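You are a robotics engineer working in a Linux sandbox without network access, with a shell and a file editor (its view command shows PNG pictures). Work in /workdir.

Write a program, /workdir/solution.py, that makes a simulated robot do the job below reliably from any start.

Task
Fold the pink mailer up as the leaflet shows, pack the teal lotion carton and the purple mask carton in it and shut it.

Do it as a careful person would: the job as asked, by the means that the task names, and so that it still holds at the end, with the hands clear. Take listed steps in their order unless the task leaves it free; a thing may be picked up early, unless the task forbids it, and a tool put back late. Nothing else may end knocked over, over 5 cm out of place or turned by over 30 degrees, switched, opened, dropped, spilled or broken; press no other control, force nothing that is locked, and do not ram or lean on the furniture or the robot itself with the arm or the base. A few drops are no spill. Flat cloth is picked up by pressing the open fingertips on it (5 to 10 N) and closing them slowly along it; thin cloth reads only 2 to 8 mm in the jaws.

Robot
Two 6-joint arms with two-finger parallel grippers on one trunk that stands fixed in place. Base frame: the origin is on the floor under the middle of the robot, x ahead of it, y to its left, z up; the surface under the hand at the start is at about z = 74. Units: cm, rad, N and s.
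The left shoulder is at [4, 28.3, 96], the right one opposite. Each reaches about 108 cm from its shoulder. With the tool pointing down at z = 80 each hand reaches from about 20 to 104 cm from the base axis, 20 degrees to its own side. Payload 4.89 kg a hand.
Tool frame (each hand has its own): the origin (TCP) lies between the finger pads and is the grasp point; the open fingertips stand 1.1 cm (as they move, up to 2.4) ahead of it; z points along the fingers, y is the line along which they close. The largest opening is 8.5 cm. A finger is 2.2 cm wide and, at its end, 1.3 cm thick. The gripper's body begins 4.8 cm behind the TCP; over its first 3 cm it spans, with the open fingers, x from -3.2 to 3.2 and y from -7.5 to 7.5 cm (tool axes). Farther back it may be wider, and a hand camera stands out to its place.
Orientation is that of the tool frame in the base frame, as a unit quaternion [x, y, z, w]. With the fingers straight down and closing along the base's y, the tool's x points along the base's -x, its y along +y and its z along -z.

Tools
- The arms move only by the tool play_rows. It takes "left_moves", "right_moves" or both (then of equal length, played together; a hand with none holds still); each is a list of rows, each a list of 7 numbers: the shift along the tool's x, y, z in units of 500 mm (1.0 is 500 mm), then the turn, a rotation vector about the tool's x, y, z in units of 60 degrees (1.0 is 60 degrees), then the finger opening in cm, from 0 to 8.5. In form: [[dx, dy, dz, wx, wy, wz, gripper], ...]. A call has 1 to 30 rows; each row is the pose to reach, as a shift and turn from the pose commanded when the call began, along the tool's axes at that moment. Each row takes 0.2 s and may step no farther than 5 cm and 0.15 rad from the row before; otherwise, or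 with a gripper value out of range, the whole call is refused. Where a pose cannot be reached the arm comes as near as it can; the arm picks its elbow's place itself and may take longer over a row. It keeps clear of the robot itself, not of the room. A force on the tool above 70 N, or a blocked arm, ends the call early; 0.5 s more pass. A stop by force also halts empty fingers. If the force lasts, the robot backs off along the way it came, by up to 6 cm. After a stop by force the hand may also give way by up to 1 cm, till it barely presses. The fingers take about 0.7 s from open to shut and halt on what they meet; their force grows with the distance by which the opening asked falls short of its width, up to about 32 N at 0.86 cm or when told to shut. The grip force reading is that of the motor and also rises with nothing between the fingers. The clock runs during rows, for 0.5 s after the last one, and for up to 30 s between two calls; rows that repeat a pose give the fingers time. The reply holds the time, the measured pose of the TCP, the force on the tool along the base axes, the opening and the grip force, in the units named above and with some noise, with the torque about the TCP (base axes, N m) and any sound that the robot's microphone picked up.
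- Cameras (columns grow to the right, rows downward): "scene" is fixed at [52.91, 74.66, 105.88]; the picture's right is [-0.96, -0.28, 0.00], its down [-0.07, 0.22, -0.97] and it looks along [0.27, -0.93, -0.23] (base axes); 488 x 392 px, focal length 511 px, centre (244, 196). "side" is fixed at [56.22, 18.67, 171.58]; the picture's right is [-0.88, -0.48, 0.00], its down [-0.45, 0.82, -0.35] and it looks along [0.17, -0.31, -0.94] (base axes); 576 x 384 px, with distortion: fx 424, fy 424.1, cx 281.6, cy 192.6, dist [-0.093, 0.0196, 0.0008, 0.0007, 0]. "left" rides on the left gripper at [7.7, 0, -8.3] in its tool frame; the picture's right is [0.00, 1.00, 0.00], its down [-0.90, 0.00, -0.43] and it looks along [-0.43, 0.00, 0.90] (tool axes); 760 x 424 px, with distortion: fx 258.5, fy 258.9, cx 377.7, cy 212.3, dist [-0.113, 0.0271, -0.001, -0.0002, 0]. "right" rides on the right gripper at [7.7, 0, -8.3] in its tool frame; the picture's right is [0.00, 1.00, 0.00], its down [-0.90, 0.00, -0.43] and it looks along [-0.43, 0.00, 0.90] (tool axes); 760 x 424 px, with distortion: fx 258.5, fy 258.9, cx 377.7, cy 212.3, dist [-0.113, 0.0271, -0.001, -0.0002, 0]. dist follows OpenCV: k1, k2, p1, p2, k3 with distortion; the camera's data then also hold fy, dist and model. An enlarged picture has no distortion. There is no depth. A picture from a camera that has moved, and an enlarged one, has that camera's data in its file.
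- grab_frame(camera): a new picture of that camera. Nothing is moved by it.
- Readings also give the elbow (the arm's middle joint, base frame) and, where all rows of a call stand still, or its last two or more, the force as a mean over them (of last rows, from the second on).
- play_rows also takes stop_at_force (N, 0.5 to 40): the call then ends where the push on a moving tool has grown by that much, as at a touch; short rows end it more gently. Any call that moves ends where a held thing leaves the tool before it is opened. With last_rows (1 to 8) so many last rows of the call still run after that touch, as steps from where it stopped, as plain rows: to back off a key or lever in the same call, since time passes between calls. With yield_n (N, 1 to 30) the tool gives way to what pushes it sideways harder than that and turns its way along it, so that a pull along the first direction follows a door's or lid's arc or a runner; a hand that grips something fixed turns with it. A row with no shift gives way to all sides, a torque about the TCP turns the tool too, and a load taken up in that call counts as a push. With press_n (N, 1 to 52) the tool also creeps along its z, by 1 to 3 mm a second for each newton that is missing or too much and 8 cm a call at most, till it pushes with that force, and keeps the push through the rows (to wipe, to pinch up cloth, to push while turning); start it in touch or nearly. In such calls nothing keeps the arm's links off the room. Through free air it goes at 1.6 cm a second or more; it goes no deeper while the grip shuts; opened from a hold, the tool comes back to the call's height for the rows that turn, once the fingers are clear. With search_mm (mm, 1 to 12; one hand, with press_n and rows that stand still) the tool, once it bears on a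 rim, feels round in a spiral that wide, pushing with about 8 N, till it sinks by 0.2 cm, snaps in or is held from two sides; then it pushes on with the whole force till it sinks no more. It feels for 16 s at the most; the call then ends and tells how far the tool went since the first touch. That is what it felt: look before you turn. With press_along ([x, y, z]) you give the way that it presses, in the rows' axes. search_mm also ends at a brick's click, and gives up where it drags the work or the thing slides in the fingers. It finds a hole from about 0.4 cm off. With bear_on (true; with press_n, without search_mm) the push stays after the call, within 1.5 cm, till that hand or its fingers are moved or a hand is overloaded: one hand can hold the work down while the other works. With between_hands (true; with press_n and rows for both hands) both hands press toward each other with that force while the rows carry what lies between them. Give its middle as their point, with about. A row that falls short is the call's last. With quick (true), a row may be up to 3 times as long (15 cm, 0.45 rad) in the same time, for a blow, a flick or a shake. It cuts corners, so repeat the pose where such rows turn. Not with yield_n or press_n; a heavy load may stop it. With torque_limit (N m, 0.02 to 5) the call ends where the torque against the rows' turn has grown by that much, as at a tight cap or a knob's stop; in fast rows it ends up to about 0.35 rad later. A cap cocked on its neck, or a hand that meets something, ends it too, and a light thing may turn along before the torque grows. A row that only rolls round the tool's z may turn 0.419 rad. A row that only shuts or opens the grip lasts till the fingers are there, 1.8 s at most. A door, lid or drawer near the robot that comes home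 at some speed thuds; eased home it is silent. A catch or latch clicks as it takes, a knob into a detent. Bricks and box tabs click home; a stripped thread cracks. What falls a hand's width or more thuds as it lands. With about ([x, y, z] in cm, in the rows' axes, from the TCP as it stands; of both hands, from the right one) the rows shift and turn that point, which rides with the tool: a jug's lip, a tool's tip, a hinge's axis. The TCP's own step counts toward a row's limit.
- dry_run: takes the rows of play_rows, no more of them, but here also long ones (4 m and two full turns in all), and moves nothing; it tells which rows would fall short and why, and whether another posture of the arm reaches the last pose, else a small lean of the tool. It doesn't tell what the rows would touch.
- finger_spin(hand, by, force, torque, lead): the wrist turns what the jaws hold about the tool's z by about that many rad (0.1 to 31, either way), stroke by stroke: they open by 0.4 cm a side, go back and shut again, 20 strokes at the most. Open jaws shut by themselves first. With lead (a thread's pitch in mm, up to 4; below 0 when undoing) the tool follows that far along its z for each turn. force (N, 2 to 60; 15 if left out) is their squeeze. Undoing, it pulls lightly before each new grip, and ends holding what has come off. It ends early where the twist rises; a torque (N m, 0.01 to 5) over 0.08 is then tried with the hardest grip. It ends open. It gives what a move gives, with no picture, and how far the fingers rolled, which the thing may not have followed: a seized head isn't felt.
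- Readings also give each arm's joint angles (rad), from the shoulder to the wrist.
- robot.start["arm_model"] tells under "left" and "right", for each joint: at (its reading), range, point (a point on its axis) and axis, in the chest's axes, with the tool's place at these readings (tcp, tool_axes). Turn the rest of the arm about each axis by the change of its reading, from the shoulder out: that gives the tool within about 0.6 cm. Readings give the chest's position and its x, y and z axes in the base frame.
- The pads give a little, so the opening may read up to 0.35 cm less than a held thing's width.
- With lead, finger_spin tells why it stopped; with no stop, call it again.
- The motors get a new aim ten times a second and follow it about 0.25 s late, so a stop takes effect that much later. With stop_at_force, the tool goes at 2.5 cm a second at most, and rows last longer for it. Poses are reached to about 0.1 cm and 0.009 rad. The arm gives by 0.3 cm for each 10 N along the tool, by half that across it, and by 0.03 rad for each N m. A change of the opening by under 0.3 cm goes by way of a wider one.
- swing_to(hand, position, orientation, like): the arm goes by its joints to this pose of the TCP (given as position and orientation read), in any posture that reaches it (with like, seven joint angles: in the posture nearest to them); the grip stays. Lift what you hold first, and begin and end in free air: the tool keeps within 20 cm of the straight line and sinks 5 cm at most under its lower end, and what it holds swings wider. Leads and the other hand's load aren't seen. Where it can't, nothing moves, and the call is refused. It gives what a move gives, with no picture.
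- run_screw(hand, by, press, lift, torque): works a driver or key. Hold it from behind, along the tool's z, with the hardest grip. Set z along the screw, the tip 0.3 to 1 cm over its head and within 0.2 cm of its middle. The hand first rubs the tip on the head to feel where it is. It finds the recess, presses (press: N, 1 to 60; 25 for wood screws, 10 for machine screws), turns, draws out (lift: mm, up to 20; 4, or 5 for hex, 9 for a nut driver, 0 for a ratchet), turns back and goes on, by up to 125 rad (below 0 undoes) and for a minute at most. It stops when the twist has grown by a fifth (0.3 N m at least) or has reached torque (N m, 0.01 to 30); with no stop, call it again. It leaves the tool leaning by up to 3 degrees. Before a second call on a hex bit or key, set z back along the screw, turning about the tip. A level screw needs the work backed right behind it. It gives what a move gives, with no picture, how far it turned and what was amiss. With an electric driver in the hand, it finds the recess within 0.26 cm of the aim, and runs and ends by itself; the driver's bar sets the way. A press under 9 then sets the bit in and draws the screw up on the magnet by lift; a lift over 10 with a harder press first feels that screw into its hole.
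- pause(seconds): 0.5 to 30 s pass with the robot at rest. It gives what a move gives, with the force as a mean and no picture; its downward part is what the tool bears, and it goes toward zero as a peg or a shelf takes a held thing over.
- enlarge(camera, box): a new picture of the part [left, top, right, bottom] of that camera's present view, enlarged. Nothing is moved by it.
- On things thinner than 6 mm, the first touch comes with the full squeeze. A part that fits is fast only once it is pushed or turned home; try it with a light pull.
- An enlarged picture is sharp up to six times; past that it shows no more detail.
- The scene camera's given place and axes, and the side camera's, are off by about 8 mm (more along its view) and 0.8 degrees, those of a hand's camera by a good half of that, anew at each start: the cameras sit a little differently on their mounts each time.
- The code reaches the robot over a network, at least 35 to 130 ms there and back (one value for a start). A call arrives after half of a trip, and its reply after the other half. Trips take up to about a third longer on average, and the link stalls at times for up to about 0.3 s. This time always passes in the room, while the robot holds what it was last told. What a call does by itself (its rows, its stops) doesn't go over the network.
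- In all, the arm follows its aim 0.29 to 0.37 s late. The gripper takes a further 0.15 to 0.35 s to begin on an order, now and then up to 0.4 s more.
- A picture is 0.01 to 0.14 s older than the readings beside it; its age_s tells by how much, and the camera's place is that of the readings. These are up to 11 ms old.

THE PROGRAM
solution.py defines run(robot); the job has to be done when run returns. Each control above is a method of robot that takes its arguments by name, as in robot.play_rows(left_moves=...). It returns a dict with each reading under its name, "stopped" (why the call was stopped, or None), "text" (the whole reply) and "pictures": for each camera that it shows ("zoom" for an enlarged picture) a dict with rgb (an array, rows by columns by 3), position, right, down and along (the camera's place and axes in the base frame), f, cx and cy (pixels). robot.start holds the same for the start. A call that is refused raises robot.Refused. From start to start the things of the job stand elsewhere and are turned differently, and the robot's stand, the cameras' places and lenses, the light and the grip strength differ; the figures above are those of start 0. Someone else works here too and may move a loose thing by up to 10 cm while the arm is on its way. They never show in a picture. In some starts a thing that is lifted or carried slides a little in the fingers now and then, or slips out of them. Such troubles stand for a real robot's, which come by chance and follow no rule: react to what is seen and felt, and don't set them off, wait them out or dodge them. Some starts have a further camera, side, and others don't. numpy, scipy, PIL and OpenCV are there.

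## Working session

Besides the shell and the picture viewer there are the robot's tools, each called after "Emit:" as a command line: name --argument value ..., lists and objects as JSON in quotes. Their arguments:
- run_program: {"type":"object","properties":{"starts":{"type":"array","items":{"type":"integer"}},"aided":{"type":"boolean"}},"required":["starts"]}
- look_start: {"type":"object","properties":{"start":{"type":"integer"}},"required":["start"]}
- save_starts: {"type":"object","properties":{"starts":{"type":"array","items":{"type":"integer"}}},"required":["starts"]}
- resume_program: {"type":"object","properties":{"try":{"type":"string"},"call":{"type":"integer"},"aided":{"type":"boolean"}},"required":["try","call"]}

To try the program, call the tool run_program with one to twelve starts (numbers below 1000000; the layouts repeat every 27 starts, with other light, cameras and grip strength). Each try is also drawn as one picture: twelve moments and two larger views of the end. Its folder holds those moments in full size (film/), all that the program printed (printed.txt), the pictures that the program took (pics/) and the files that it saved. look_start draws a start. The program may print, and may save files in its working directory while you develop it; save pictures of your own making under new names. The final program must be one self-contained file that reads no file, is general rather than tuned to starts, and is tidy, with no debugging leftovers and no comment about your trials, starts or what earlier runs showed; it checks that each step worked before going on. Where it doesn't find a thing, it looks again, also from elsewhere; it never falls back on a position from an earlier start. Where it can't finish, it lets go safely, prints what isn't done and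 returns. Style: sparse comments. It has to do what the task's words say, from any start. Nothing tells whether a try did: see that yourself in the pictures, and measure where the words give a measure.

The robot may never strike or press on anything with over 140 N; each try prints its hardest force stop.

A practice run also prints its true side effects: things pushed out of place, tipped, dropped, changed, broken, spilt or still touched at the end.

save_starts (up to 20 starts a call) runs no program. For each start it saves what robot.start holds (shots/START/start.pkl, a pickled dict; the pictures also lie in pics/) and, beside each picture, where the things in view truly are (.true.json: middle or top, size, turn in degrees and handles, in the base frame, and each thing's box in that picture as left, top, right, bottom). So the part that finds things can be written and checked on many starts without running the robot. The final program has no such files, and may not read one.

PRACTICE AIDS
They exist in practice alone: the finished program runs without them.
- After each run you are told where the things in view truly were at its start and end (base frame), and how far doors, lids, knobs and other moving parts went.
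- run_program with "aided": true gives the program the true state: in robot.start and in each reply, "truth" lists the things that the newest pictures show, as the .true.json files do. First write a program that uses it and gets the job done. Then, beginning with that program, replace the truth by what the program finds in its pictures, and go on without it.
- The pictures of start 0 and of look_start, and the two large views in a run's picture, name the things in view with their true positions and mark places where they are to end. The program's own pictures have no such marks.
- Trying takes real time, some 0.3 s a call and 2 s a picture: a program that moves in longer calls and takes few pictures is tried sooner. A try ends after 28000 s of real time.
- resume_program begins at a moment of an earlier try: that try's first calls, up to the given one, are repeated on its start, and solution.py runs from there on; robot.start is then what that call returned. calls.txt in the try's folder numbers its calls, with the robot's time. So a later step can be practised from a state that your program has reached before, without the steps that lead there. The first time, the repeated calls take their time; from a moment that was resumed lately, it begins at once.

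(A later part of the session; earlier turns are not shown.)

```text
truly, at the end (base frame, cm): pink mailer middle [62.0, -2.1, 74.1], turned -91.0 degrees; teal lotion carton middle [62.4, -2.1, 75.2], turned -1.0 degrees; pink mailer inside top [62.4, -2.1, 74.3], turned -91.0 degrees; purple mask carton middle [61.6, -2.3, 77.0], turned -91.0 degrees; pink mailer right lid wing middle [68.0, -12.1, 85.2], turned to 0.7 degrees (shut 90.0, open 0.0); pink mailer left lid wing middle [68.3, 7.7, 85.2], turned to 0.5 degrees (shut 90.0, open 0.0); pink mailer right wall top middle [61.8, -10.6, 80.2], turned to 92.2 degrees (shut 90.0, open 0.0); pink mailer left wall top middle [62.1, 6.4, 80.3], turned to 89.9 degrees (shut 90.0, open 0.0); pink mailer right front ear middle [58.8, -10.6, 77.2], turned to 89.4 degrees (shut 90.0, open 0.0); pink mailer left front ear middle [59.0, 6.4, 77.2], turned to 89.4 degrees (shut 90.0, open 0.0); pink mailer right outer wall middle [61.8, -11.0, 77.2], turned to 89.5 degrees (shut 90.0, open 0.0); pink mailer left outer wall middle [62.1, 6.7, 77.2], turned to 89.5 degrees (shut 90.0, open 0.0); pink mailer right inner wall middle [61.8, -10.3, 77.3], turned to 87.1 degrees (shut 90.0, open 0.0); pink mailer left inner wall middle [62.1, 6.0, 77.3], turned to 89.4 degrees (shut 90.0, open 0.0); pink mailer right back ear middle [65.0, -10.7, 77.3], turned to 89.4 degrees (shut 90.0, open 0.0); pink mailer left back ear middle [65.3, 6.3, 77.3], turned to 89.4 degrees (shut 90.0, open 0.0)
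truly, parts that move: pink mailer right inner wall turns from 90 (shut) to 0 (open) degrees: 0.1 at the start, -0.1 to 110 on the way, 87.1 at the end; pink mailer right wall top turns from 90 (shut) to 0 (open) degrees: 0.1 at the start, -0.3 to 93 on the way, 92.2 at the end; pink mailer right outer wall turns from 90 (shut) to 0 (open) degrees: 0.7 at the start, -0.5 to 90.5 on the way, 89.5 at the end; pink mailer right front ear turns from 90 (shut) to 0 (open) degrees: 0.8 at the start, -27.8 to 157.1 on the way, 89.4 at the end; pink mailer right back ear turns from 90 (shut) to 0 (open) degrees: 1 at the start, -38.7 to 151.2 on the way, 89.4 at the end; pink mailer left front ear turns from 90 (shut) to 0 (open) degrees: -0 at the start, -27.8 to 148.2 on the way, 89.4 at the end; pink mailer right lid wing turns from 90 (shut) to 0 (open) degrees: 1 at the start, 0.7 to 1.3 on the way, 0.7 at the end; pink mailer left inner wall turns from 90 (shut) to 0 (open) degrees: -0.2 at the start, -0.2 to 102.5 on the way, 89.4 at the end
call limit

start 121: the program crashed; ended at 807 s after 476 calls; force stops 9, the hardest at 71 N; side effects: care leaflet is still touched; picture: runs/071_start121/film.png
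truly, at the start (base frame, cm): pink mailer middle [77.7, 0.2, 74.2], turned -127.0 degrees; teal lotion carton middle [69.3, 29.1, 74.9], turned -63.0 degrees; pink mailer inside top [78.0, -0.1, 74.4], turned -127.0 degrees; purple mask carton middle [77.3, -27.7, 74.9], turned -30.0 degrees; teal colour bowl middle [65.3, -43.0, 76.6], turned 20.0 degrees; pink mailer front wall middle [71.2, 5.1, 74.2], turned to 0.0 degrees (shut 90.0, open 0.0); pink mailer left front ear middle [77.8, 13.6, 74.2], turned to -0.0 degrees (shut 90.0, open 0.0); pink colour bowl middle [82.3, -44.0, 76.6], turned -20.0 degrees; pink mailer right front ear middle [64.7, -3.5, 74.2], turned to 0.2 degrees (shut 90.0, open 0.0); pink mailer right inner wall middle [66.4, -14.6, 74.2], turned to 0.1 degrees (shut 90.0, open 0.0); pink mailer left outer wall middle [84.9, 9.6, 74.2], turned to -0.6 degrees (shut 90.0, open 0.0); pink mailer right wall top middle [68.4, -12.0, 74.2], turned to 0.2 degrees (shut 90.0, open 0.0); pink mailer left wall top middle [86.9, 12.3, 74.2], turned to 0.2 degrees (shut 90.0, open 0.0); pink mailer left inner wall middle [88.9, 15.0, 74.2], turned to 0.4 degrees (shut 90.0, open 0.0); pink mailer right back ear middle [77.6, -13.3, 74.3], turned to -0.0 degrees (shut 90.0, open 0.0); pink mailer right outer wall middle [70.5, -9.3, 74.2], turned to -0.2 degrees (shut 90.0, open 0.0)
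truly, at the end (base frame, cm): pink mailer middle [62.1, -10.8, 74.2], turned -128.0 degrees; teal lotion carton middle [69.3, 29.1, 74.9], turned -63.0 degrees; pink mailer inside top [62.4, -11.1, 74.3], turned -128.0 degrees; purple mask carton middle [77.4, -34.1, 74.9], turned -8.0 degrees; mailer leaflet middle [104.2, -11.5, 87.3], turned -109.0 degrees; pink mailer left lid wing middle [81.0, -13.0, 74.2], turned to 0.1 degrees (shut 90.0, open 0.0); pink mailer left back ear middle [75.1, -7.3, 74.2], turned to 0.6 degrees (shut 90.0, open 0.0); pink mailer left inner wall middle [73.5, 3.8, 74.2], turned to -0.0 degrees (shut 90.0, open 0.0); pink mailer left wall top middle [71.5, 1.2, 74.2], turned to -0.1 degrees (shut 90.0, open 0.0); pink mailer left outer wall middle [69.4, -1.4, 74.2], turned to 0.1 degrees (shut 90.0, open 0.0); pink mailer tuck flap middle [80.9, -25.6, 74.2], turned to 0.3 degrees (shut 90.0, open 0.0); pink mailer lid middle [74.9, -20.8, 74.2], turned to 0.0 degrees (shut 90.0, open 0.0); pink mailer back wall middle [68.6, -15.9, 74.1], turned to 0.0 degrees (shut 90.0, open 0.0); pink mailer left front ear middle [63.5, 1.8, 76.6], turned to -0.0 degrees (shut 90.0, open 0.0); pink mailer right lid wing middle [68.8, -28.7, 74.2], turned to 0.8 degrees (shut 90.0, open 0.0); clamp bar middle [73.0, 54.8, 75.4], turned 0.0 degrees
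truly, parts that move: pink mailer front wall turns from 90 (shut) to 0 (open) degrees: 0 at the start, 0 to 101 on the way, 58.4 at the end; pink mailer left front ear turns from 90 (shut) to 0 (open) degrees: -0 at the start, -0.2 to 0.2 on the way, -0 at the end; pink mailer right front ear turns from 90 (shut) to 0 (open) degrees: 0.2 at the start, 0.1 to 0.4 on the way, 0.1 at the end; pink mailer right inner wall turns from 90 (shut) to 0 (open) degrees: 0.1 at the start, -0.1 to 0.1 on the way, -0 at the end; pink mailer left outer wall turns from 90 (shut) to 0 (open) degrees: -0.6 at the start, -1.7 to 0.6 on the way, 0.1 at the end; pink mailer right wall top turns from 90 (shut) to 0 (open) degrees: 0.2 at the start, -0.1 to 0.2 on the way, -0 at the end; pink mailer left wall top turns from 90 (shut) to 0 (open) degrees: 0.2 at the start, -0.3 to 0.8 on the way, -0.1 at the end; pink mailer left inner wall turns from 90 (shut) to 0 (open) degrees: 0.4 at the start, -0.2 to 1 on the way, -0 at the end
free the blank from the leaflet: the card is not between the fingers
call limit

start 175: the program ran to its end; ended at 584 s after 363 calls; force stops 12, the hardest at 75 N; side effects: none; picture: runs/071_start175/film.png
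truly, at the start (base frame, cm): pink mailer middle [77.7, 0.2, 74.2], turned -127.0 degrees; teal lotion carton middle [69.3, 29.1, 74.9], turned -63.0 degrees; pink mailer inside top [78.0, -0.1, 74.4], turned -127.0 degrees; purple mask carton middle [77.3, -27.7, 74.9], turned -30.0 degrees; teal colour bowl middle [65.3, -43.0, 76.6], turned 20.0 degrees; pink colour bowl middle [82.3, -44.0, 76.6], turned -20.0 degrees; pink mailer right inner wall middle [66.4, -14.6, 74.2], turned to 0.1 degrees (shut 90.0, open 0.0); pink mailer right wall top middle [68.4, -12.0, 74.2], turned to 0.2 degrees (shut 90.0, open 0.0); pink mailer right back ear middle [77.6, -13.3, 74.3], turned to -0.0 degrees (shut 90.0, open 0.0); pink mailer right outer wall middle [70.5, -9.3, 74.2], turned to -0.2 degrees (shut 90.0, open 0.0); pink mailer right lid wing middle [84.6, -17.6, 74.3], turned to -0.0 degrees (shut 90.0, open 0.0); pink mailer front wall middle [71.2, 5.1, 74.2], turned to 0.0 degrees (shut 90.0, open 0.0); pink mailer right front ear middle [64.7, -3.5, 74.2], turned to 0.2 degrees (shut 90.0, open 0.0); pink mailer left front ear middle [77.8, 13.6, 74.2], turned to -0.0 degrees (shut 90.0, open 0.0); tint tray middle [67.5, -69.0, 76.6], turned -90.0 degrees; pink mailer back wall middle [84.2, -4.8, 74.3], turned to 0.0 degrees (shut 90.0, open 0.0)
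truly, at the end (base frame, cm): pink mailer middle [71.0, -17.6, 74.2], turned -107.0 degrees; teal lotion carton middle [69.3, 29.1, 74.9], turned -63.0 degrees; pink mailer inside top [71.3, -17.7, 74.3], turned -107.0 degrees; purple mask carton middle [79.3, -37.9, 74.9], turned 8.0 degrees; pink mailer right front ear middle [61.3, -25.9, 76.5], turned to 0.1 degrees (shut 90.0, open 0.0); pink mailer front wall middle [64.4, -15.6, 76.6], turned to 55.2 degrees (shut 90.0, open 0.0)
truly, parts that move: pink mailer right inner wall turns from 90 (shut) to 0 (open) degrees: 0.1 at the start, -0.1 to 0.2 on the way, 0 at the end; pink mailer right wall top turns from 90 (shut) to 0 (open) degrees: 0.2 at the start, -0.1 to 0.3 on the way, -0.1 at the end; pink mailer right back ear turns from 90 (shut) to 0 (open) degrees: -0 at the start, -0.1 to 1.7 on the way, 1 at the end; pink mailer right outer wall turns from 90 (shut) to 0 (open) degrees: -0.2 at the start, -1.2 to 2 on the way, 0 at the end; pink mailer right lid wing turns from 90 (shut) to 0 (open) degrees: -0 at the start, -0.1 to 0.8 on the way, 0.3 at the end; pink mailer front wall turns from 90 (shut) to 0 (open) degrees: 0 at the start, 0 to 100.5 on the way, 55.2 at the end; pink mailer right front ear turns from 90 (shut) to 0 (open) degrees: 0.2 at the start, 0.1 to 0.5 on the way, 0.1 at the end; pink mailer left front ear turns from 90 (shut) to 0 (open) degrees: -0 at the start, -0.2 to -0 on the way, -0.1 at the end
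free the blank from the leaflet: the card is not between the fingers
free the blank from the leaflet: a move was stopped: stopped in row 4 (left hand): the force on the tool passed its limit at 70 N (the readings are from after the stop); the commanded pose is now the measured one
Stopped: the blank is stuck fast in the leaflet's stand. Not done: fold the back wall up, fold the front wall up, fold the right ears in, fold the left ears in, lock the left side wall, lock the right side wall, pack the teal lotion carton, pack the purple mask carton, fold the right wing in, fold the left wing in, shut the lid.

start 153: the program crashed; ended at 800 s after 476 calls; force stops 0; side effects: care box is still touched; care box front is still touched; care box left front ear is still touched; picture: runs/071_start153/film.png
truly, at the start (base frame, cm): pink mailer middle [79.7, -14.8, 74.3], turned -17.0 degrees; teal lotion carton middle [72.8, 18.6, 74.9], turned -29.0 degrees; pink mailer inside top [79.8, -14.4, 74.4], turned -17.0 degrees; purple mask carton middle [70.1, -33.6, 74.9], turned -5.0 degrees; teal colour bowl middle [65.3, -48.0, 76.6], turned 20.0 degrees; pink mailer left lid wing middle [75.0, 3.6, 74.5], turned to -0.0 degrees (shut 90.0, open 0.0); pink colour bowl middle [82.3, -49.0, 76.6], turned -20.0 degrees; pink mailer left inner wall middle [61.9, -9.4, 74.3], turned to -0.0 degrees (shut 90.0, open 0.0); pink mailer left back ear middle [71.8, -4.0, 74.4], turned to -0.0 degrees (shut 90.0, open 0.0); pink mailer left wall top middle [65.1, -10.4, 74.3], turned to -0.0 degrees (shut 90.0, open 0.0); pink mailer left outer wall middle [68.3, -11.4, 74.3], turned to -0.0 degrees (shut 90.0, open 0.0); pink mailer tuck flap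 middle [86.7, 8.0, 74.5], turned to -0.0 degrees (shut 90.0, open 0.0); pink mailer left front ear middle [67.1, -19.4, 74.2], turned to 0.0 degrees (shut 90.0, open 0.0); pink mailer lid middle [84.4, 0.7, 74.5], turned to -0.0 degrees (shut 90.0, open 0.0); pink mailer front wall middle [77.3, -22.6, 74.2], turned to 0.6 degrees (shut 90.0, open 0.0); tint tray middle [67.5, -74.0, 76.6], turned -90.0 degrees
truly, at the end (base frame, cm): pink mailer middle [59.2, -9.4, 74.2], turned 17.0 degrees; teal lotion carton middle [65.3, 38.1, 74.9], turned 0.0 degrees; pink mailer inside top [59.1, -9.0, 74.4], turned 17.0 degrees; purple mask carton middle [53.1, -6.1, 75.3], turned 18.0 degrees; pink mailer left front ear middle [53.8, -19.4, 76.5], turned to 99.3 degrees (shut 90.0, open 0.0); pink mailer left outer wall middle [47.8, -12.9, 74.1], turned to -0.6 degrees (shut 90.0, open 0.0); pink mailer front wall middle [61.6, -17.2, 74.3], turned to 0.9 degrees (shut 90.0, open 0.0); pink mailer left wall top middle [44.6, -13.9, 74.1], turned to -0.1 degrees (shut 90.0, open 0.0); pink mailer left inner wall middle [41.4, -14.9, 74.0], turned to -0.1 degrees (shut 90.0, open 0.0); pink mailer left back ear middle [46.5, -4.9, 74.1], turned to -0.1 degrees (shut 90.0, open 0.0); pink mailer back wall middle [56.7, -1.5, 74.2], turned to 0.5 degrees (shut 90.0, open 0.0); pink mailer right front ear middle [71.8, -13.9, 74.4], turned to 0.1 degrees (shut 90.0, open 0.0); pink mailer right lid wing middle [63.9, 9.1, 74.2], turned to 1.0 degrees (shut 90.0, open 0.0); pink mailer right outer wall middle [70.5, -5.9, 74.3], turned to 1.6 degrees (shut 90.0, open 0.0); pink mailer left lid wing middle [44.9, 3.2, 74.1], turned to 0.4 degrees (shut 90.0, open 0.0); pink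 mailer tuck flap middle [52.1, 13.5, 74.2], turned to 0.4 degrees (shut 90.0, open 0.0)
truly, parts that move: pink mailer left lid wing turns from 90 (shut) to 0 (open) degrees: -0 at the start, -0.1 to 1.2 on the way, 0.4 at the end; pink mailer left inner wall turns from 90 (shut) to 0 (open) degrees: -0 at the start, -0.2 to 0.1 on the way, -0.1 at the end; pink mailer left back ear turns from 90 (shut) to 0 (open) degrees: -0 at the start, -0.1 to 0.7 on the way, -0.1 at the end; pink mailer left wall top turns from 90 (shut) to 0 (open) degrees: -0 at the start, -0.2 to 0.4 on the way, -0.1 at the end; pink mailer left outer wall turns from 90 (shut) to 0 (open) degrees: -0 at the start, -1.3 to 0.4 on the way, -0.6 at the end; pink mailer tuck flap turns from 90 (shut) to 0 (open) degrees: -0 at the start, -0 to 0.6 on the way, 0.4 at the end; pink mailer left front ear turns from 90 (shut) to 0 (open) degrees: 0 at the start, -0.7 to 100.2 on the way, 99.3 at the end; pink mailer lid turns from 90 (shut) to 0 (open) degrees: -0 at the start, -0.5 to 1.5 on the way, 0.1 at the end
move the purple mask carton aside: the purple mask carton is not in the fingers
free the blank from the leaflet: something lies on the blank
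call limit

start 180: the program crashed; ended at 801 s after 405 calls; force stops 1, the hardest at 70 N; side effects: care box front is still touched; care box left front ear is still touched; care leaflet is still touched; picture: runs/071_start180/film.png
truly, at the start (base frame, cm): pink mailer middle [79.7, -14.8, 74.3], turned -17.0 degrees; teal lotion carton middle [72.8, 18.6, 74.9], turned -29.0 degrees; pink mailer inside top [79.8, -14.4, 74.4], turned -17.0 degrees; purple mask carton middle [70.1, -33.6, 74.9], turned -5.0 degrees; pink mailer left lid wing middle [75.0, 3.6, 74.5], turned to -0.0 degrees (shut 90.0, open 0.0); teal colour bowl middle [65.3, -48.0, 76.6], turned 20.0 degrees; pink mailer left back ear middle [71.8, -4.0, 74.4], turned to -0.0 degrees (shut 90.0, open 0.0); pink mailer left front ear middle [67.1, -19.4, 74.2], turned to 0.0 degrees (shut 90.0, open 0.0); pink mailer front wall middle [77.3, -22.6, 74.2], turned to 0.6 degrees (shut 90.0, open 0.0); pink mailer tuck flap middle [86.7, 8.0, 74.5], turned to -0.0 degrees (shut 90.0, open 0.0); pink colour bowl middle [82.3, -49.0, 76.6], turned -20.0 degrees; pink mailer lid middle [84.4, 0.7, 74.5], turned to -0.0 degrees (shut 90.0, open 0.0); pink mailer left inner wall middle [61.9, -9.4, 74.3], turned to -0.0 degrees (shut 90.0, open 0.0); pink mailer left wall top middle [65.1, -10.4, 74.3], turned to -0.0 degrees (shut 90.0, open 0.0); pink mailer left outer wall middle [68.3, -11.4, 74.3], turned to -0.0 degrees (shut 90.0, open 0.0); pink mailer back wall middle [82.1, -7.0, 74.4], turned to -0.4 degrees (shut 90.0, open 0.0)
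truly, at the end (base frame, cm): pink mailer middle [67.4, -8.7, 74.2], turned -10.0 degrees; teal lotion carton middle [73.1, 20.8, 74.9], turned -11.0 degrees; pink mailer inside top [67.5, -8.3, 74.3], turned -10.0 degrees; purple mask carton middle [70.1, -33.6, 74.9], turned -5.0 degrees; pink mailer left front ear middle [57.8, -15.2, 76.4], turned to 92.5 degrees (shut 90.0, open 0.0); pink mailer right inner wall middle [85.7, -11.8, 74.4], turned to 1.8 degrees (shut 90.0, open 0.0); pink mailer left outer wall middle [55.7, -6.7, 74.2], turned to 0.5 degrees (shut 90.0, open 0.0); pink mailer right wall top middle [82.5, -11.3, 74.2], turned to 0.9 degrees (shut 90.0, open 0.0); pink mailer front wall middle [66.0, -16.7, 74.1], turned to 0.4 degrees (shut 90.0, open 0.0); pink mailer left wall top middle [52.3, -6.1, 74.2], turned to -0.1 degrees (shut 90.0, open 0.0); pink mailer right back ear middle [79.4, -2.6, 74.2], turned to 0.7 degrees (shut 90.0, open 0.0); pink mailer right outer wall middle [79.1, -10.7, 74.2], turned to 0.3 degrees (shut 90.0, open 0.0); pink mailer left inner wall middle [49.1, -5.6, 74.2], turned to -0.1 degrees (shut 90.0, open 0.0); pink mailer right lid wing middle [79.9, 5.6, 74.2], turned to 0.9 degrees (shut 90.0, open 0.0); pink mailer left back ear middle [58.2, 1.1, 74.2], turned to 0.4 degrees (shut 90.0, open 0.0); pink mailer right front ear middle [76.6, -18.5, 74.2], turned to 1.3 degrees (shut 90.0, open 0.0)
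truly, parts that move: pink mailer left lid wing turns from 90 (shut) to 0 (open) degrees: -0 at the start, -0.1 to -0 on the way, -0.1 at the end; pink mailer left back ear turns from 90 (shut) to 0 (open) degrees: -0 at the start, -0 to 0.4 on the way, 0.4 at the end; pink mailer left front ear turns from 90 (shut) to 0 (open) degrees: 0 at the start, 0 to 99.9 on the way, 92.5 at the end; pink mailer front wall turns from 90 (shut) to 0 (open) degrees: 0.6 at the start, -0.8 to 1.2 on the way, 0.4 at the end; pink mailer tuck flap turns from 90 (shut) to 0 (open) degrees: -0 at the start, -0 to 0.7 on the way, 0.3 at the end; pink mailer lid turns from 90 (shut) to 0 (open) degrees: -0 at the start, -0.4 to 1.6 on the way, 0.1 at the end; pink mailer left inner wall turns from 90 (shut) to 0 (open) degrees: -0 at the start, -0.1 to -0 on the way, -0.1 at the end; pink mailer left wall top turns from 90 (shut) to 0 (open) degrees: -0 at the start, -0.1 to -0 on the way, -0.1 at the end
move the teal lotion carton aside: a move was stopped: stopped in row 1 (left hand): the held thing left the tool; the commanded pose is now the measured one
call limit

start 135: the program crashed; ended at 801 s after 389 calls; force stops 0; side effects: none; picture: runs/071_start135/film.png
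truly, at the start (base frame, cm): pink mailer middle [77.7, -6.1, 74.3], turned -59.0 degrees; teal lotion carton middle [76.9, 20.4, 74.9], turned -165.0 degrees; pink mailer inside top [78.0, -5.9, 74.4], turned -59.0 degrees; purple mask carton middle [69.4, -35.1, 74.9], turned -21.0 degrees; pink mailer left inner wall middle [68.0, 9.8, 74.2], turned to 0.0 degrees (shut 90.0, open 0.0); pink mailer left wall top middle [69.8, 6.9, 74.2], turned to 0.1 degrees (shut 90.0, open 0.0); pink mailer left front ear middle [65.2, -1.1, 74.2], turned to 0.9 degrees (shut 90.0, open 0.0); pink mailer left outer wall middle [71.5, 4.0, 74.1], turned to 0.7 degrees (shut 90.0, open 0.0); teal colour bowl middle [70.3, -53.0, 76.6], turned 20.0 degrees; pink mailer left back ear middle [79.0, 7.2, 74.2], turned to 0.9 degrees (shut 90.0, open 0.0); pink mailer front wall middle [70.7, -10.4, 74.2], turned to 0.0 degrees (shut 90.0, open 0.0); pink mailer right front ear middle [76.4, -19.5, 74.4], turned to -0.0 degrees (shut 90.0, open 0.0); pink mailer left lid wing middle [86.4, 10.8, 74.2], turned to 0.7 degrees (shut 90.0, open 0.0); pink mailer back wall middle [84.7, -1.9, 74.3], turned to -0.1 degrees (shut 90.0, open 0.0); pink colour bowl middle [87.3, -54.0, 76.6], turned -20.0 degrees
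truly, at the end (base frame, cm): pink mailer middle [67.9, -0.2, 74.1], turned -87.0 degrees; teal lotion carton middle [68.3, 0.0, 75.2], turned -177.0 degrees; pink mailer inside top [68.3, -0.1, 74.3], turned -87.0 degrees; purple mask carton middle [67.4, -0.4, 77.0], turned 92.0 degrees; pink mailer front wall middle [62.8, -0.4, 77.2], turned to 91.3 degrees (shut 90.0, open 0.0); pink mailer left front ear middle [64.6, 8.2, 77.0], turned to 89.5 degrees (shut 90.0, open 0.0); pink mailer left wall top middle [67.4, 8.4, 80.2], turned to 90.5 degrees (shut 90.0, open 0.0); pink mailer left inner wall middle [67.5, 8.0, 77.3], turned to 88.9 degrees (shut 90.0, open 0.0); pink mailer left outer wall middle [67.4, 8.7, 77.2], turned to 89.5 degrees (shut 90.0, open 0.0); pink mailer left back ear middle [70.6, 8.5, 77.3], turned to 89.4 degrees (shut 90.0, open 0.0); pink mailer back wall middle [73.3, 0.1, 77.2], turned to 84.2 degrees (shut 90.0, open 0.0); pink mailer right front ear middle [65.5, -8.8, 77.0], turned to 89.5 degrees (shut 90.0, open 0.0); pink mailer right lid wing middle [72.5, -7.3, 85.5], turned to 97.5 degrees (shut 90.0, open 0.0); pink mailer right inner wall middle [68.3, -8.3, 77.3], turned to 87.0 degrees (shut 90.0, open 0.0); pink mailer lid middle [74.3, 0.2, 85.2], turned to -1.5 degrees (shut 90.0, open 0.0); pink mailer right wall top middle [68.3, -8.7, 80.2], turned to 92.3 degrees (shut 90.0, open 0.0)
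truly, parts that move: pink mailer left inner wall turns from 90 (shut) to 0 (open) degrees: 0 at the start, 0 to 108.7 on the way, 88.9 at the end; pink mailer left wall top turns from 90 (shut) to 0 (open) degrees: 0.1 at the start, -0.2 to 92 on the way, 90.5 at the end; pink mailer left front ear turns from 90 (shut) to 0 (open) degrees: 0.9 at the start, -27.8 to 158.9 on the way, 89.5 at the end; pink mailer left outer wall turns from 90 (shut) to 0 (open) degrees: 0.7 at the start, -0.5 to 90.5 on the way, 89.5 at the end; pink mailer left back ear turns from 90 (shut) to 0 (open) degrees: 0.9 at the start, -26.5 to 145.6 on the way, 89.4 at the end; pink mailer front wall turns from 90 (shut) to 0 (open) degrees: 0 at the start, 0 to 148.4 on the way, 91.3 at the end; pink mailer right front ear turns from 90 (shut) to 0 (open) degrees: -0 at the start, -27.8 to 157.2 on the way, 89.5 at the end; pink mailer left lid wing turns from 90 (shut) to 0 (open) degrees: 0.7 at the start, 0.6 to 3.1 on the way, 0.9 at the end
call limit

start 157: the program crashed; ended at 802 s after 393 calls; force stops 4, the hardest at 70 N; side effects: care box front is still touched; picture: runs/071_start157/film.png
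truly, at the start (base frame, cm): pink mailer middle [75.6, 1.1, 74.2], turned -69.0 degrees; teal lotion carton middle [72.1, 31.4, 74.9], turned 124.0 degrees; pink mailer inside top [75.9, 1.3, 74.4], turned -69.0 degrees; purple mask carton middle [84.4, -27.0, 74.9], turned 89.0 degrees; pink mailer right front ear middle [71.8, -11.7, 74.4], turned to -0.0 degrees (shut 90.0, open 0.0); teal colour bowl middle [65.3, -53.0, 76.6], turned 20.0 degrees; pink mailer right inner wall middle [82.1, -16.3, 74.2], turned to -0.0 degrees (shut 90.0, open 0.0); pink mailer left inner wall middle [69.0, 18.5, 74.2], turned to -0.0 degrees (shut 90.0, open 0.0); pink mailer right wall top middle [80.9, -13.2, 74.3], turned to -0.0 degrees (shut 90.0, open 0.0); pink mailer right outer wall middle [79.7, -10.0, 74.3], turned to -1.3 degrees (shut 90.0, open 0.0); pink mailer left wall top middle [70.2, 15.5, 74.2], turned to 0.0 degrees (shut 90.0, open 0.0); pink mailer front wall middle [67.9, -1.7, 74.2], turned to -0.0 degrees (shut 90.0, open 0.0); pink mailer left outer wall middle [71.4, 12.3, 74.1], turned to 0.7 degrees (shut 90.0, open 0.0); clamp bar middle [73.0, 44.8, 75.4], turned 0.0 degrees; pink mailer left front ear middle [64.2, 8.4, 74.2], turned to 0.7 degrees (shut 90.0, open 0.0); pink colour bowl middle [82.3, -54.0, 76.6], turned -20.0 degrees
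truly, at the end (base frame, cm): pink mailer middle [61.9, 0.1, 74.2], turned -90.0 degrees; teal lotion carton middle [72.1, 31.4, 74.9], turned 124.0 degrees; pink mailer inside top [62.3, 0.1, 74.3], turned -90.0 degrees; purple mask carton middle [77.2, -32.0, 74.9], turned 0.0 degrees; pink mailer front wall middle [56.6, 0.1, 77.2], turned to 86.8 degrees (shut 90.0, open 0.0); pink mailer right front ear middle [58.7, -9.1, 77.2], turned to 71.6 degrees (shut 90.0, open 0.0); pink mailer right outer wall middle [61.9, -11.8, 74.2], turned to 0.2 degrees (shut 90.0, open 0.0); pink mailer right wall top middle [61.9, -15.2, 74.2], turned to 1.1 degrees (shut 90.0, open 0.0); pink mailer left front ear middle [58.9, 8.6, 77.2], turned to 89.4 degrees (shut 90.0, open 0.0); pink mailer right back ear middle [65.0, -8.3, 77.2], turned to 91.6 degrees (shut 90.0, open 0.0); pink mailer left inner wall middle [62.0, 8.2, 77.2], turned to 84.6 degrees (shut 90.0, open 0.0); pink mailer left wall top middle [62.0, 8.6, 80.2], turned to 94.7 degrees (shut 90.0, open 0.0); pink mailer right inner wall middle [61.9, -18.5, 74.3], turned to 1.1 degrees (shut 90.0, open 0.0); pink mailer left outer wall middle [62.0, 9.0, 77.2], turned to 89.5 degrees (shut 90.0, open 0.0); pink mailer left back ear middle [65.0, 8.6, 77.2], turned to 89.4 degrees (shut 90.0, open 0.0); pink mailer right lid wing middle [67.6, -9.9, 85.2], turned to 0.3 degrees (shut 90.0, open 0.0)
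truly, parts that move: pink mailer right front ear turns from 90 (shut) to 0 (open) degrees: -0 at the start, -46.9 to 153 on the way, 71.6 at the end; pink mailer right inner wall turns from 90 (shut) to 0 (open) degrees: -0 at the start, -0.4 to 1.1 on the way, 1.1 at the end; pink mailer left inner wall turns from 90 (shut) to 0 (open) degrees: -0 at the start, -0.1 to 110.2 on the way, 84.6 at the end; pink mailer right wall top turns from 90 (shut) to 0 (open) degrees: -0 at the start, -0.5 to 1.3 on the way, 1.1 at the end; pink mailer right outer wall turns from 90 (shut) to 0 (open) degrees: -1.3 at the start, -2.4 to 3.4 on the way, 0.2 at the end; pink mailer left wall top turns from 90 (shut) to 0 (open) degrees: 0 at the start, -0.6 to 98.1 on the way, 94.7 at the end; pink mailer front wall turns from 90 (shut) to 0 (open) degrees: -0 at the start, -0 to 153.4 on the way, 86.8 at the end; pink mailer left outer wall turns from 90 (shut) to 0 (open) degrees: 0.7 at the start, -0.3 to 90.5 on the way, 89.5 at the end
call limit
```

```bash
cd /workdir; wc -l dev/*.py; ls; cat rl.sh; cat mk.sh
```

```text
      6 dev/aid.py
    236 dev/core.py
    229 dev/core_v70.py
     77 dev/dbg.py
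     27 dev/e1.py
     14 dev/e2.py
     39 dev/e3.py
     17 dev/e4.py
     37 dev/e5.py
     28 dev/e6.py
     41 dev/e7.py
     33 dev/e8.py
     26 dev/e9.py
   1359 dev/fallback_053.py
   1130 dev/job.py
    755 dev/job_v44.py
    812 dev/job_v47.py
    818 dev/job_v53.py
    885 dev/job_v54.py
    942 dev/job_v58.py
    958 dev/job_v59.py
    993 dev/job_v60.py
   1019 dev/job_v61.py
   1031 dev/job_v62.py
   1017 dev/job_v63.py
   1084 dev/job_v65.py
   1062 dev/job_v66.py
   1129 dev/job_v67.py
   1105 dev/job_v68.py
   1118 dev/job_v69.py
   1180 dev/job_v70.py
     23 dev/kin.py
     76 dev/lib0.py
     12 dev/main.py
     18 dev/p1.py
     14 dev/s1.py
     10 dev/s2.py
    327 dev/see.py
    320 dev/see_v53.py
    311 dev/steps.py
    311 dev/steps_old.py
      6 dev/x1.py
     24 dev/x10.py
     14 dev/x2.py
     59 dev/x3.py
     56 dev/x4.py
     65 dev/x5.py
     47 dev/x6.py
     61 dev/x7.py
     82 dev/x8.py
     98 dev/x9.py
  21141 total
__pycache__
c1.py
c2.py
chk.py
ck2.py
clr.py
dev
geo.py
last.sh
lay.py
leaflets.pkl
lg.sh
m.png
m1.png
m1_1.png
m1_2.png
m2.png
mk.sh
mock.py
mont.py
mx.sh
o27.py
ortho.py
patch.py
pics
reach.py
rel.py
rl.sh
runs
ser.py
shots
solution.py
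st.sh
start0
summ.py
t1.py
t10.py
t11.py
t12.py
t13.py
t14.py
t15.py
t16.py
t17.py
t18.py
t19.py
t2.py
t20.py
t21.py
t22.py
t23.py
t24.py
t25.py
t26.py
t3.py
t4.py
t5.py
t6.py
t7.py
t8.py
t9.py
tab.py
tb.py
tl.sh
v1.py
vt.py
wl.sh
#!/bin/bash
# rl.sh RUN starts... -> one line per strain round: slip/force per stroke
r=$1; shift; for s in "$@"; do echo == $s; python3 - runs/${r}_start$s/log.txt <<'E'
import sys,re,os
p=[]; leaf=''
for l in open(sys.argv[1]):
    l=' '.join(l.split())
    if l.startswith('PULL'): p.append(l.split()); continue
    if p and not l.startswith('#'):
        k=p if len(p)<=12 else p[:8]+p[8:-2:3]+p[-2:]
        print('    ',len(p),' '.join(f"{q[2]}/{q[3][1:].split(',')[0]}" for q in k),'|',*p[-1][3:7]); p=[]
    if l.startswith('LEAF'): leaf=re.sub(r'^LEAF (True)? ?\[.*?\] ','',l)
    elif l.startswith('NOTE held'): print(l[10:],'L',leaf)
    elif l.startswith('NOTE'): print(l[5:],leaf if 'draw' in l else '')
    elif l.startswith('PRINT'): print(l[:110])
    elif 'STOP' in l and 'as much as was asked' not in l and 'left the tool' not in l: print('  ',' '.join(l.split()[:3]),l[l.index('STOP'):][:80])
E
done
#!/bin/bash
# mk.sh FIRST LAST [job.pkl] -> debug build ; mk.sh final
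cd /workdir
if [ "$1" = final ]; then cat dev/core.py dev/see.py dev/job.py | grep -v "^ *_log(" > solution.py; else
cat dev/core.py dev/see.py dev/job.py dev/dbg.py > solution.py
python3 - "$@" >> solution.py <<'P'
import sys,zlib
import os; a=sys.argv; print(f'FIRST,LAST,MAXCALLS,MAXTIME={a[1]},{a[2]},{os.environ.get("N",900)},{os.environ.get("T",9999)}')
print('import zlib; RESUME=zlib.decompress(%r)'%zlib.compress(open(a[3],'rb').read()) if len(a)>3 else 'RESUME=None')
P
fi
python3 -m py_compile solution.py
```

```bash
cd /workdir; ls runs 2>/dev/null | tail -15; ls -d */071* 2>/dev/null; grep -n "^def \|^class \|    def " dev/job.py
```

```text
070_start149
070_start156
070_start166
071_start121
071_start135
071_start141
071_start153
071_start157
071_start168
071_start175
071_start180
071_start183
071_start195
071_start210
071_start237
runs/071_start121
runs/071_start135
runs/071_start141
runs/071_start153
runs/071_start157
runs/071_start168
runs/071_start175
runs/071_start180
runs/071_start183
runs/071_start195
runs/071_start210
runs/071_start237
14:def flap_crease(lid):
18:def on_wall(frame, out, up, tilt, grip=SHUT):
23:def on_board(leaflet, along, height, lean, twist=0., grip=SHUT):
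31:def crease_of(mailer, panel):
38:def rear_of(leaflet):
42:def within_reach(side, p):
46:def on_side(side, angles):
50:def looseness(state):
65:def near(a, b, distance, angle):
69:class Job:
70:    def __init__(self, robot):
78:    def look(self, *hands):
81:    def tour(self, stops):
88:    def survey(self):
116:    def see_leaflet(self, views):
125:    def see_carton(self, carton, views, radius):
137:    def find_carton(self, carton, views):
141:    def see_mailer(self, views, options=({},), radius=14, good=.55):
158:    def locate(self, *options):
169:    def confirm(self, *hands):
178:    def glance(self, side, *options):
186:    def stand_by(self, *sides):
190:    def retreat(self):
207:    def persist(self, what, step, done, tries=3):
220:    def grasps(self, carton, state, leans):
227:    def grasp_pose(self, carton, state, yaw, lean):
231:    def choose_grasp(self, carton, state, leans):
237:    def pick(self, carton, leans):
262:    def work_zone(self):
275:    def park(self, carton, zone):
294:    def set_aside(self, carton, zone):
304:    def clear_way(self):
307:            def clear():
315:    def put_in(self, carton):
322:        def at(frame, x, y, z):
337:    def is_inside(self, carton, box):
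347:    def pack(self, carton):
348:        def packed():
359:    def under_stand(self):
362:    def hook(self):
369:    def catch(self, beyond=-.5):
382:    def catch_point(self):
385:    def crease(self):
388:    def far_wall(self):
390:        def merit(crease):
395:    def skew(self):
398:    def handle(self):
404:    def near_end(self):
408:    def see_both(self):
416:    def track(self, point):
425:    def shortfall(self):
429:    def make_room(self, by):
438:    def draw_out(self):
440:        def aside():
457:    def take_wall(self, side):
477:    def retake_wall(self, frame):
486:    def seat(self, frame):
491:    def move_both(self, by):
495:    def draw_by(self, distance):
501:    def watch(self, along):
516:    def reach_board(self, along, turns, advance):
530:    def meet_board(self, pose):
536:    def leave_board(self, turn):
543:    def strain(self, along, way, turns, hard):
586:    def work_loose(self, hard):
600:    def pull_free(self):
633:    def set_down(self):
641:    def push_leaflet(self):
649:    def flatten(self):
663:    def free_blank(self):
664:        def seen(test):
667:        def back():
682:    def plan_stroke(self, blank, goal, haste=1):
707:    def slide(self, goal, caught=False):
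735:    def bring_to_edge(self):
736:        def in_place():
744:        def stroke():
754:    def carry(self):
774:    def put_in_place(self, depth=3.5, angle=9):
775:        def in_place():
785:    def pinch(self, hand):
789:    def hold_front(self, side, slack=3., height=2.8, opening=4.5):
802:    def hold_top(self, side):
810:    def lift_off(self, hand):
814:    def let_go(self, hand, opening=4.5, back=9):
820:    def fold_wall(self, wall):
831:        def push(angle, radius):
847:    def raise_wall(self, wall):
848:        def fold():
855:        def upright():
862:    def fold_ears(self, frame):
865:        def push(end, angle):
889:    def turn_ears_in(self, side):
890:        def fold():
894:        def folded():
900:    def right_back_wall(self, frame):
904:        def push(angle):
912:    def nudge_ears(self, frame):
922:    def roll_side(self, frame):
926:        def lead(x, z, lean, grip):
931:        def raising(angle):
935:        def tucking(angle):
942:        def lift():
977:    def press_home(self, frame):
984:    def lock_side(self, side):
985:        def roll():
995:        def locked():
1002:    def fold_wing(self, frame):
1005:        def push(angle, radius=4.3):
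1021:    def turn_wing_in(self, side):
1024:        def fold():
1030:    def lid_angle(self):
1033:    def fold_flap(self, frame):
1036:        def hold(lid, lean, grip=SHUT):
1052:    def shut_lid(self, frame):
1055:        def jaws(lid, flap=None, lean=0.):
1079:    def right_front_wall(self, frame):
1088:    def close(self):
1089:        def shut():
1105:    def steps(self):
1120:def run(robot):
```

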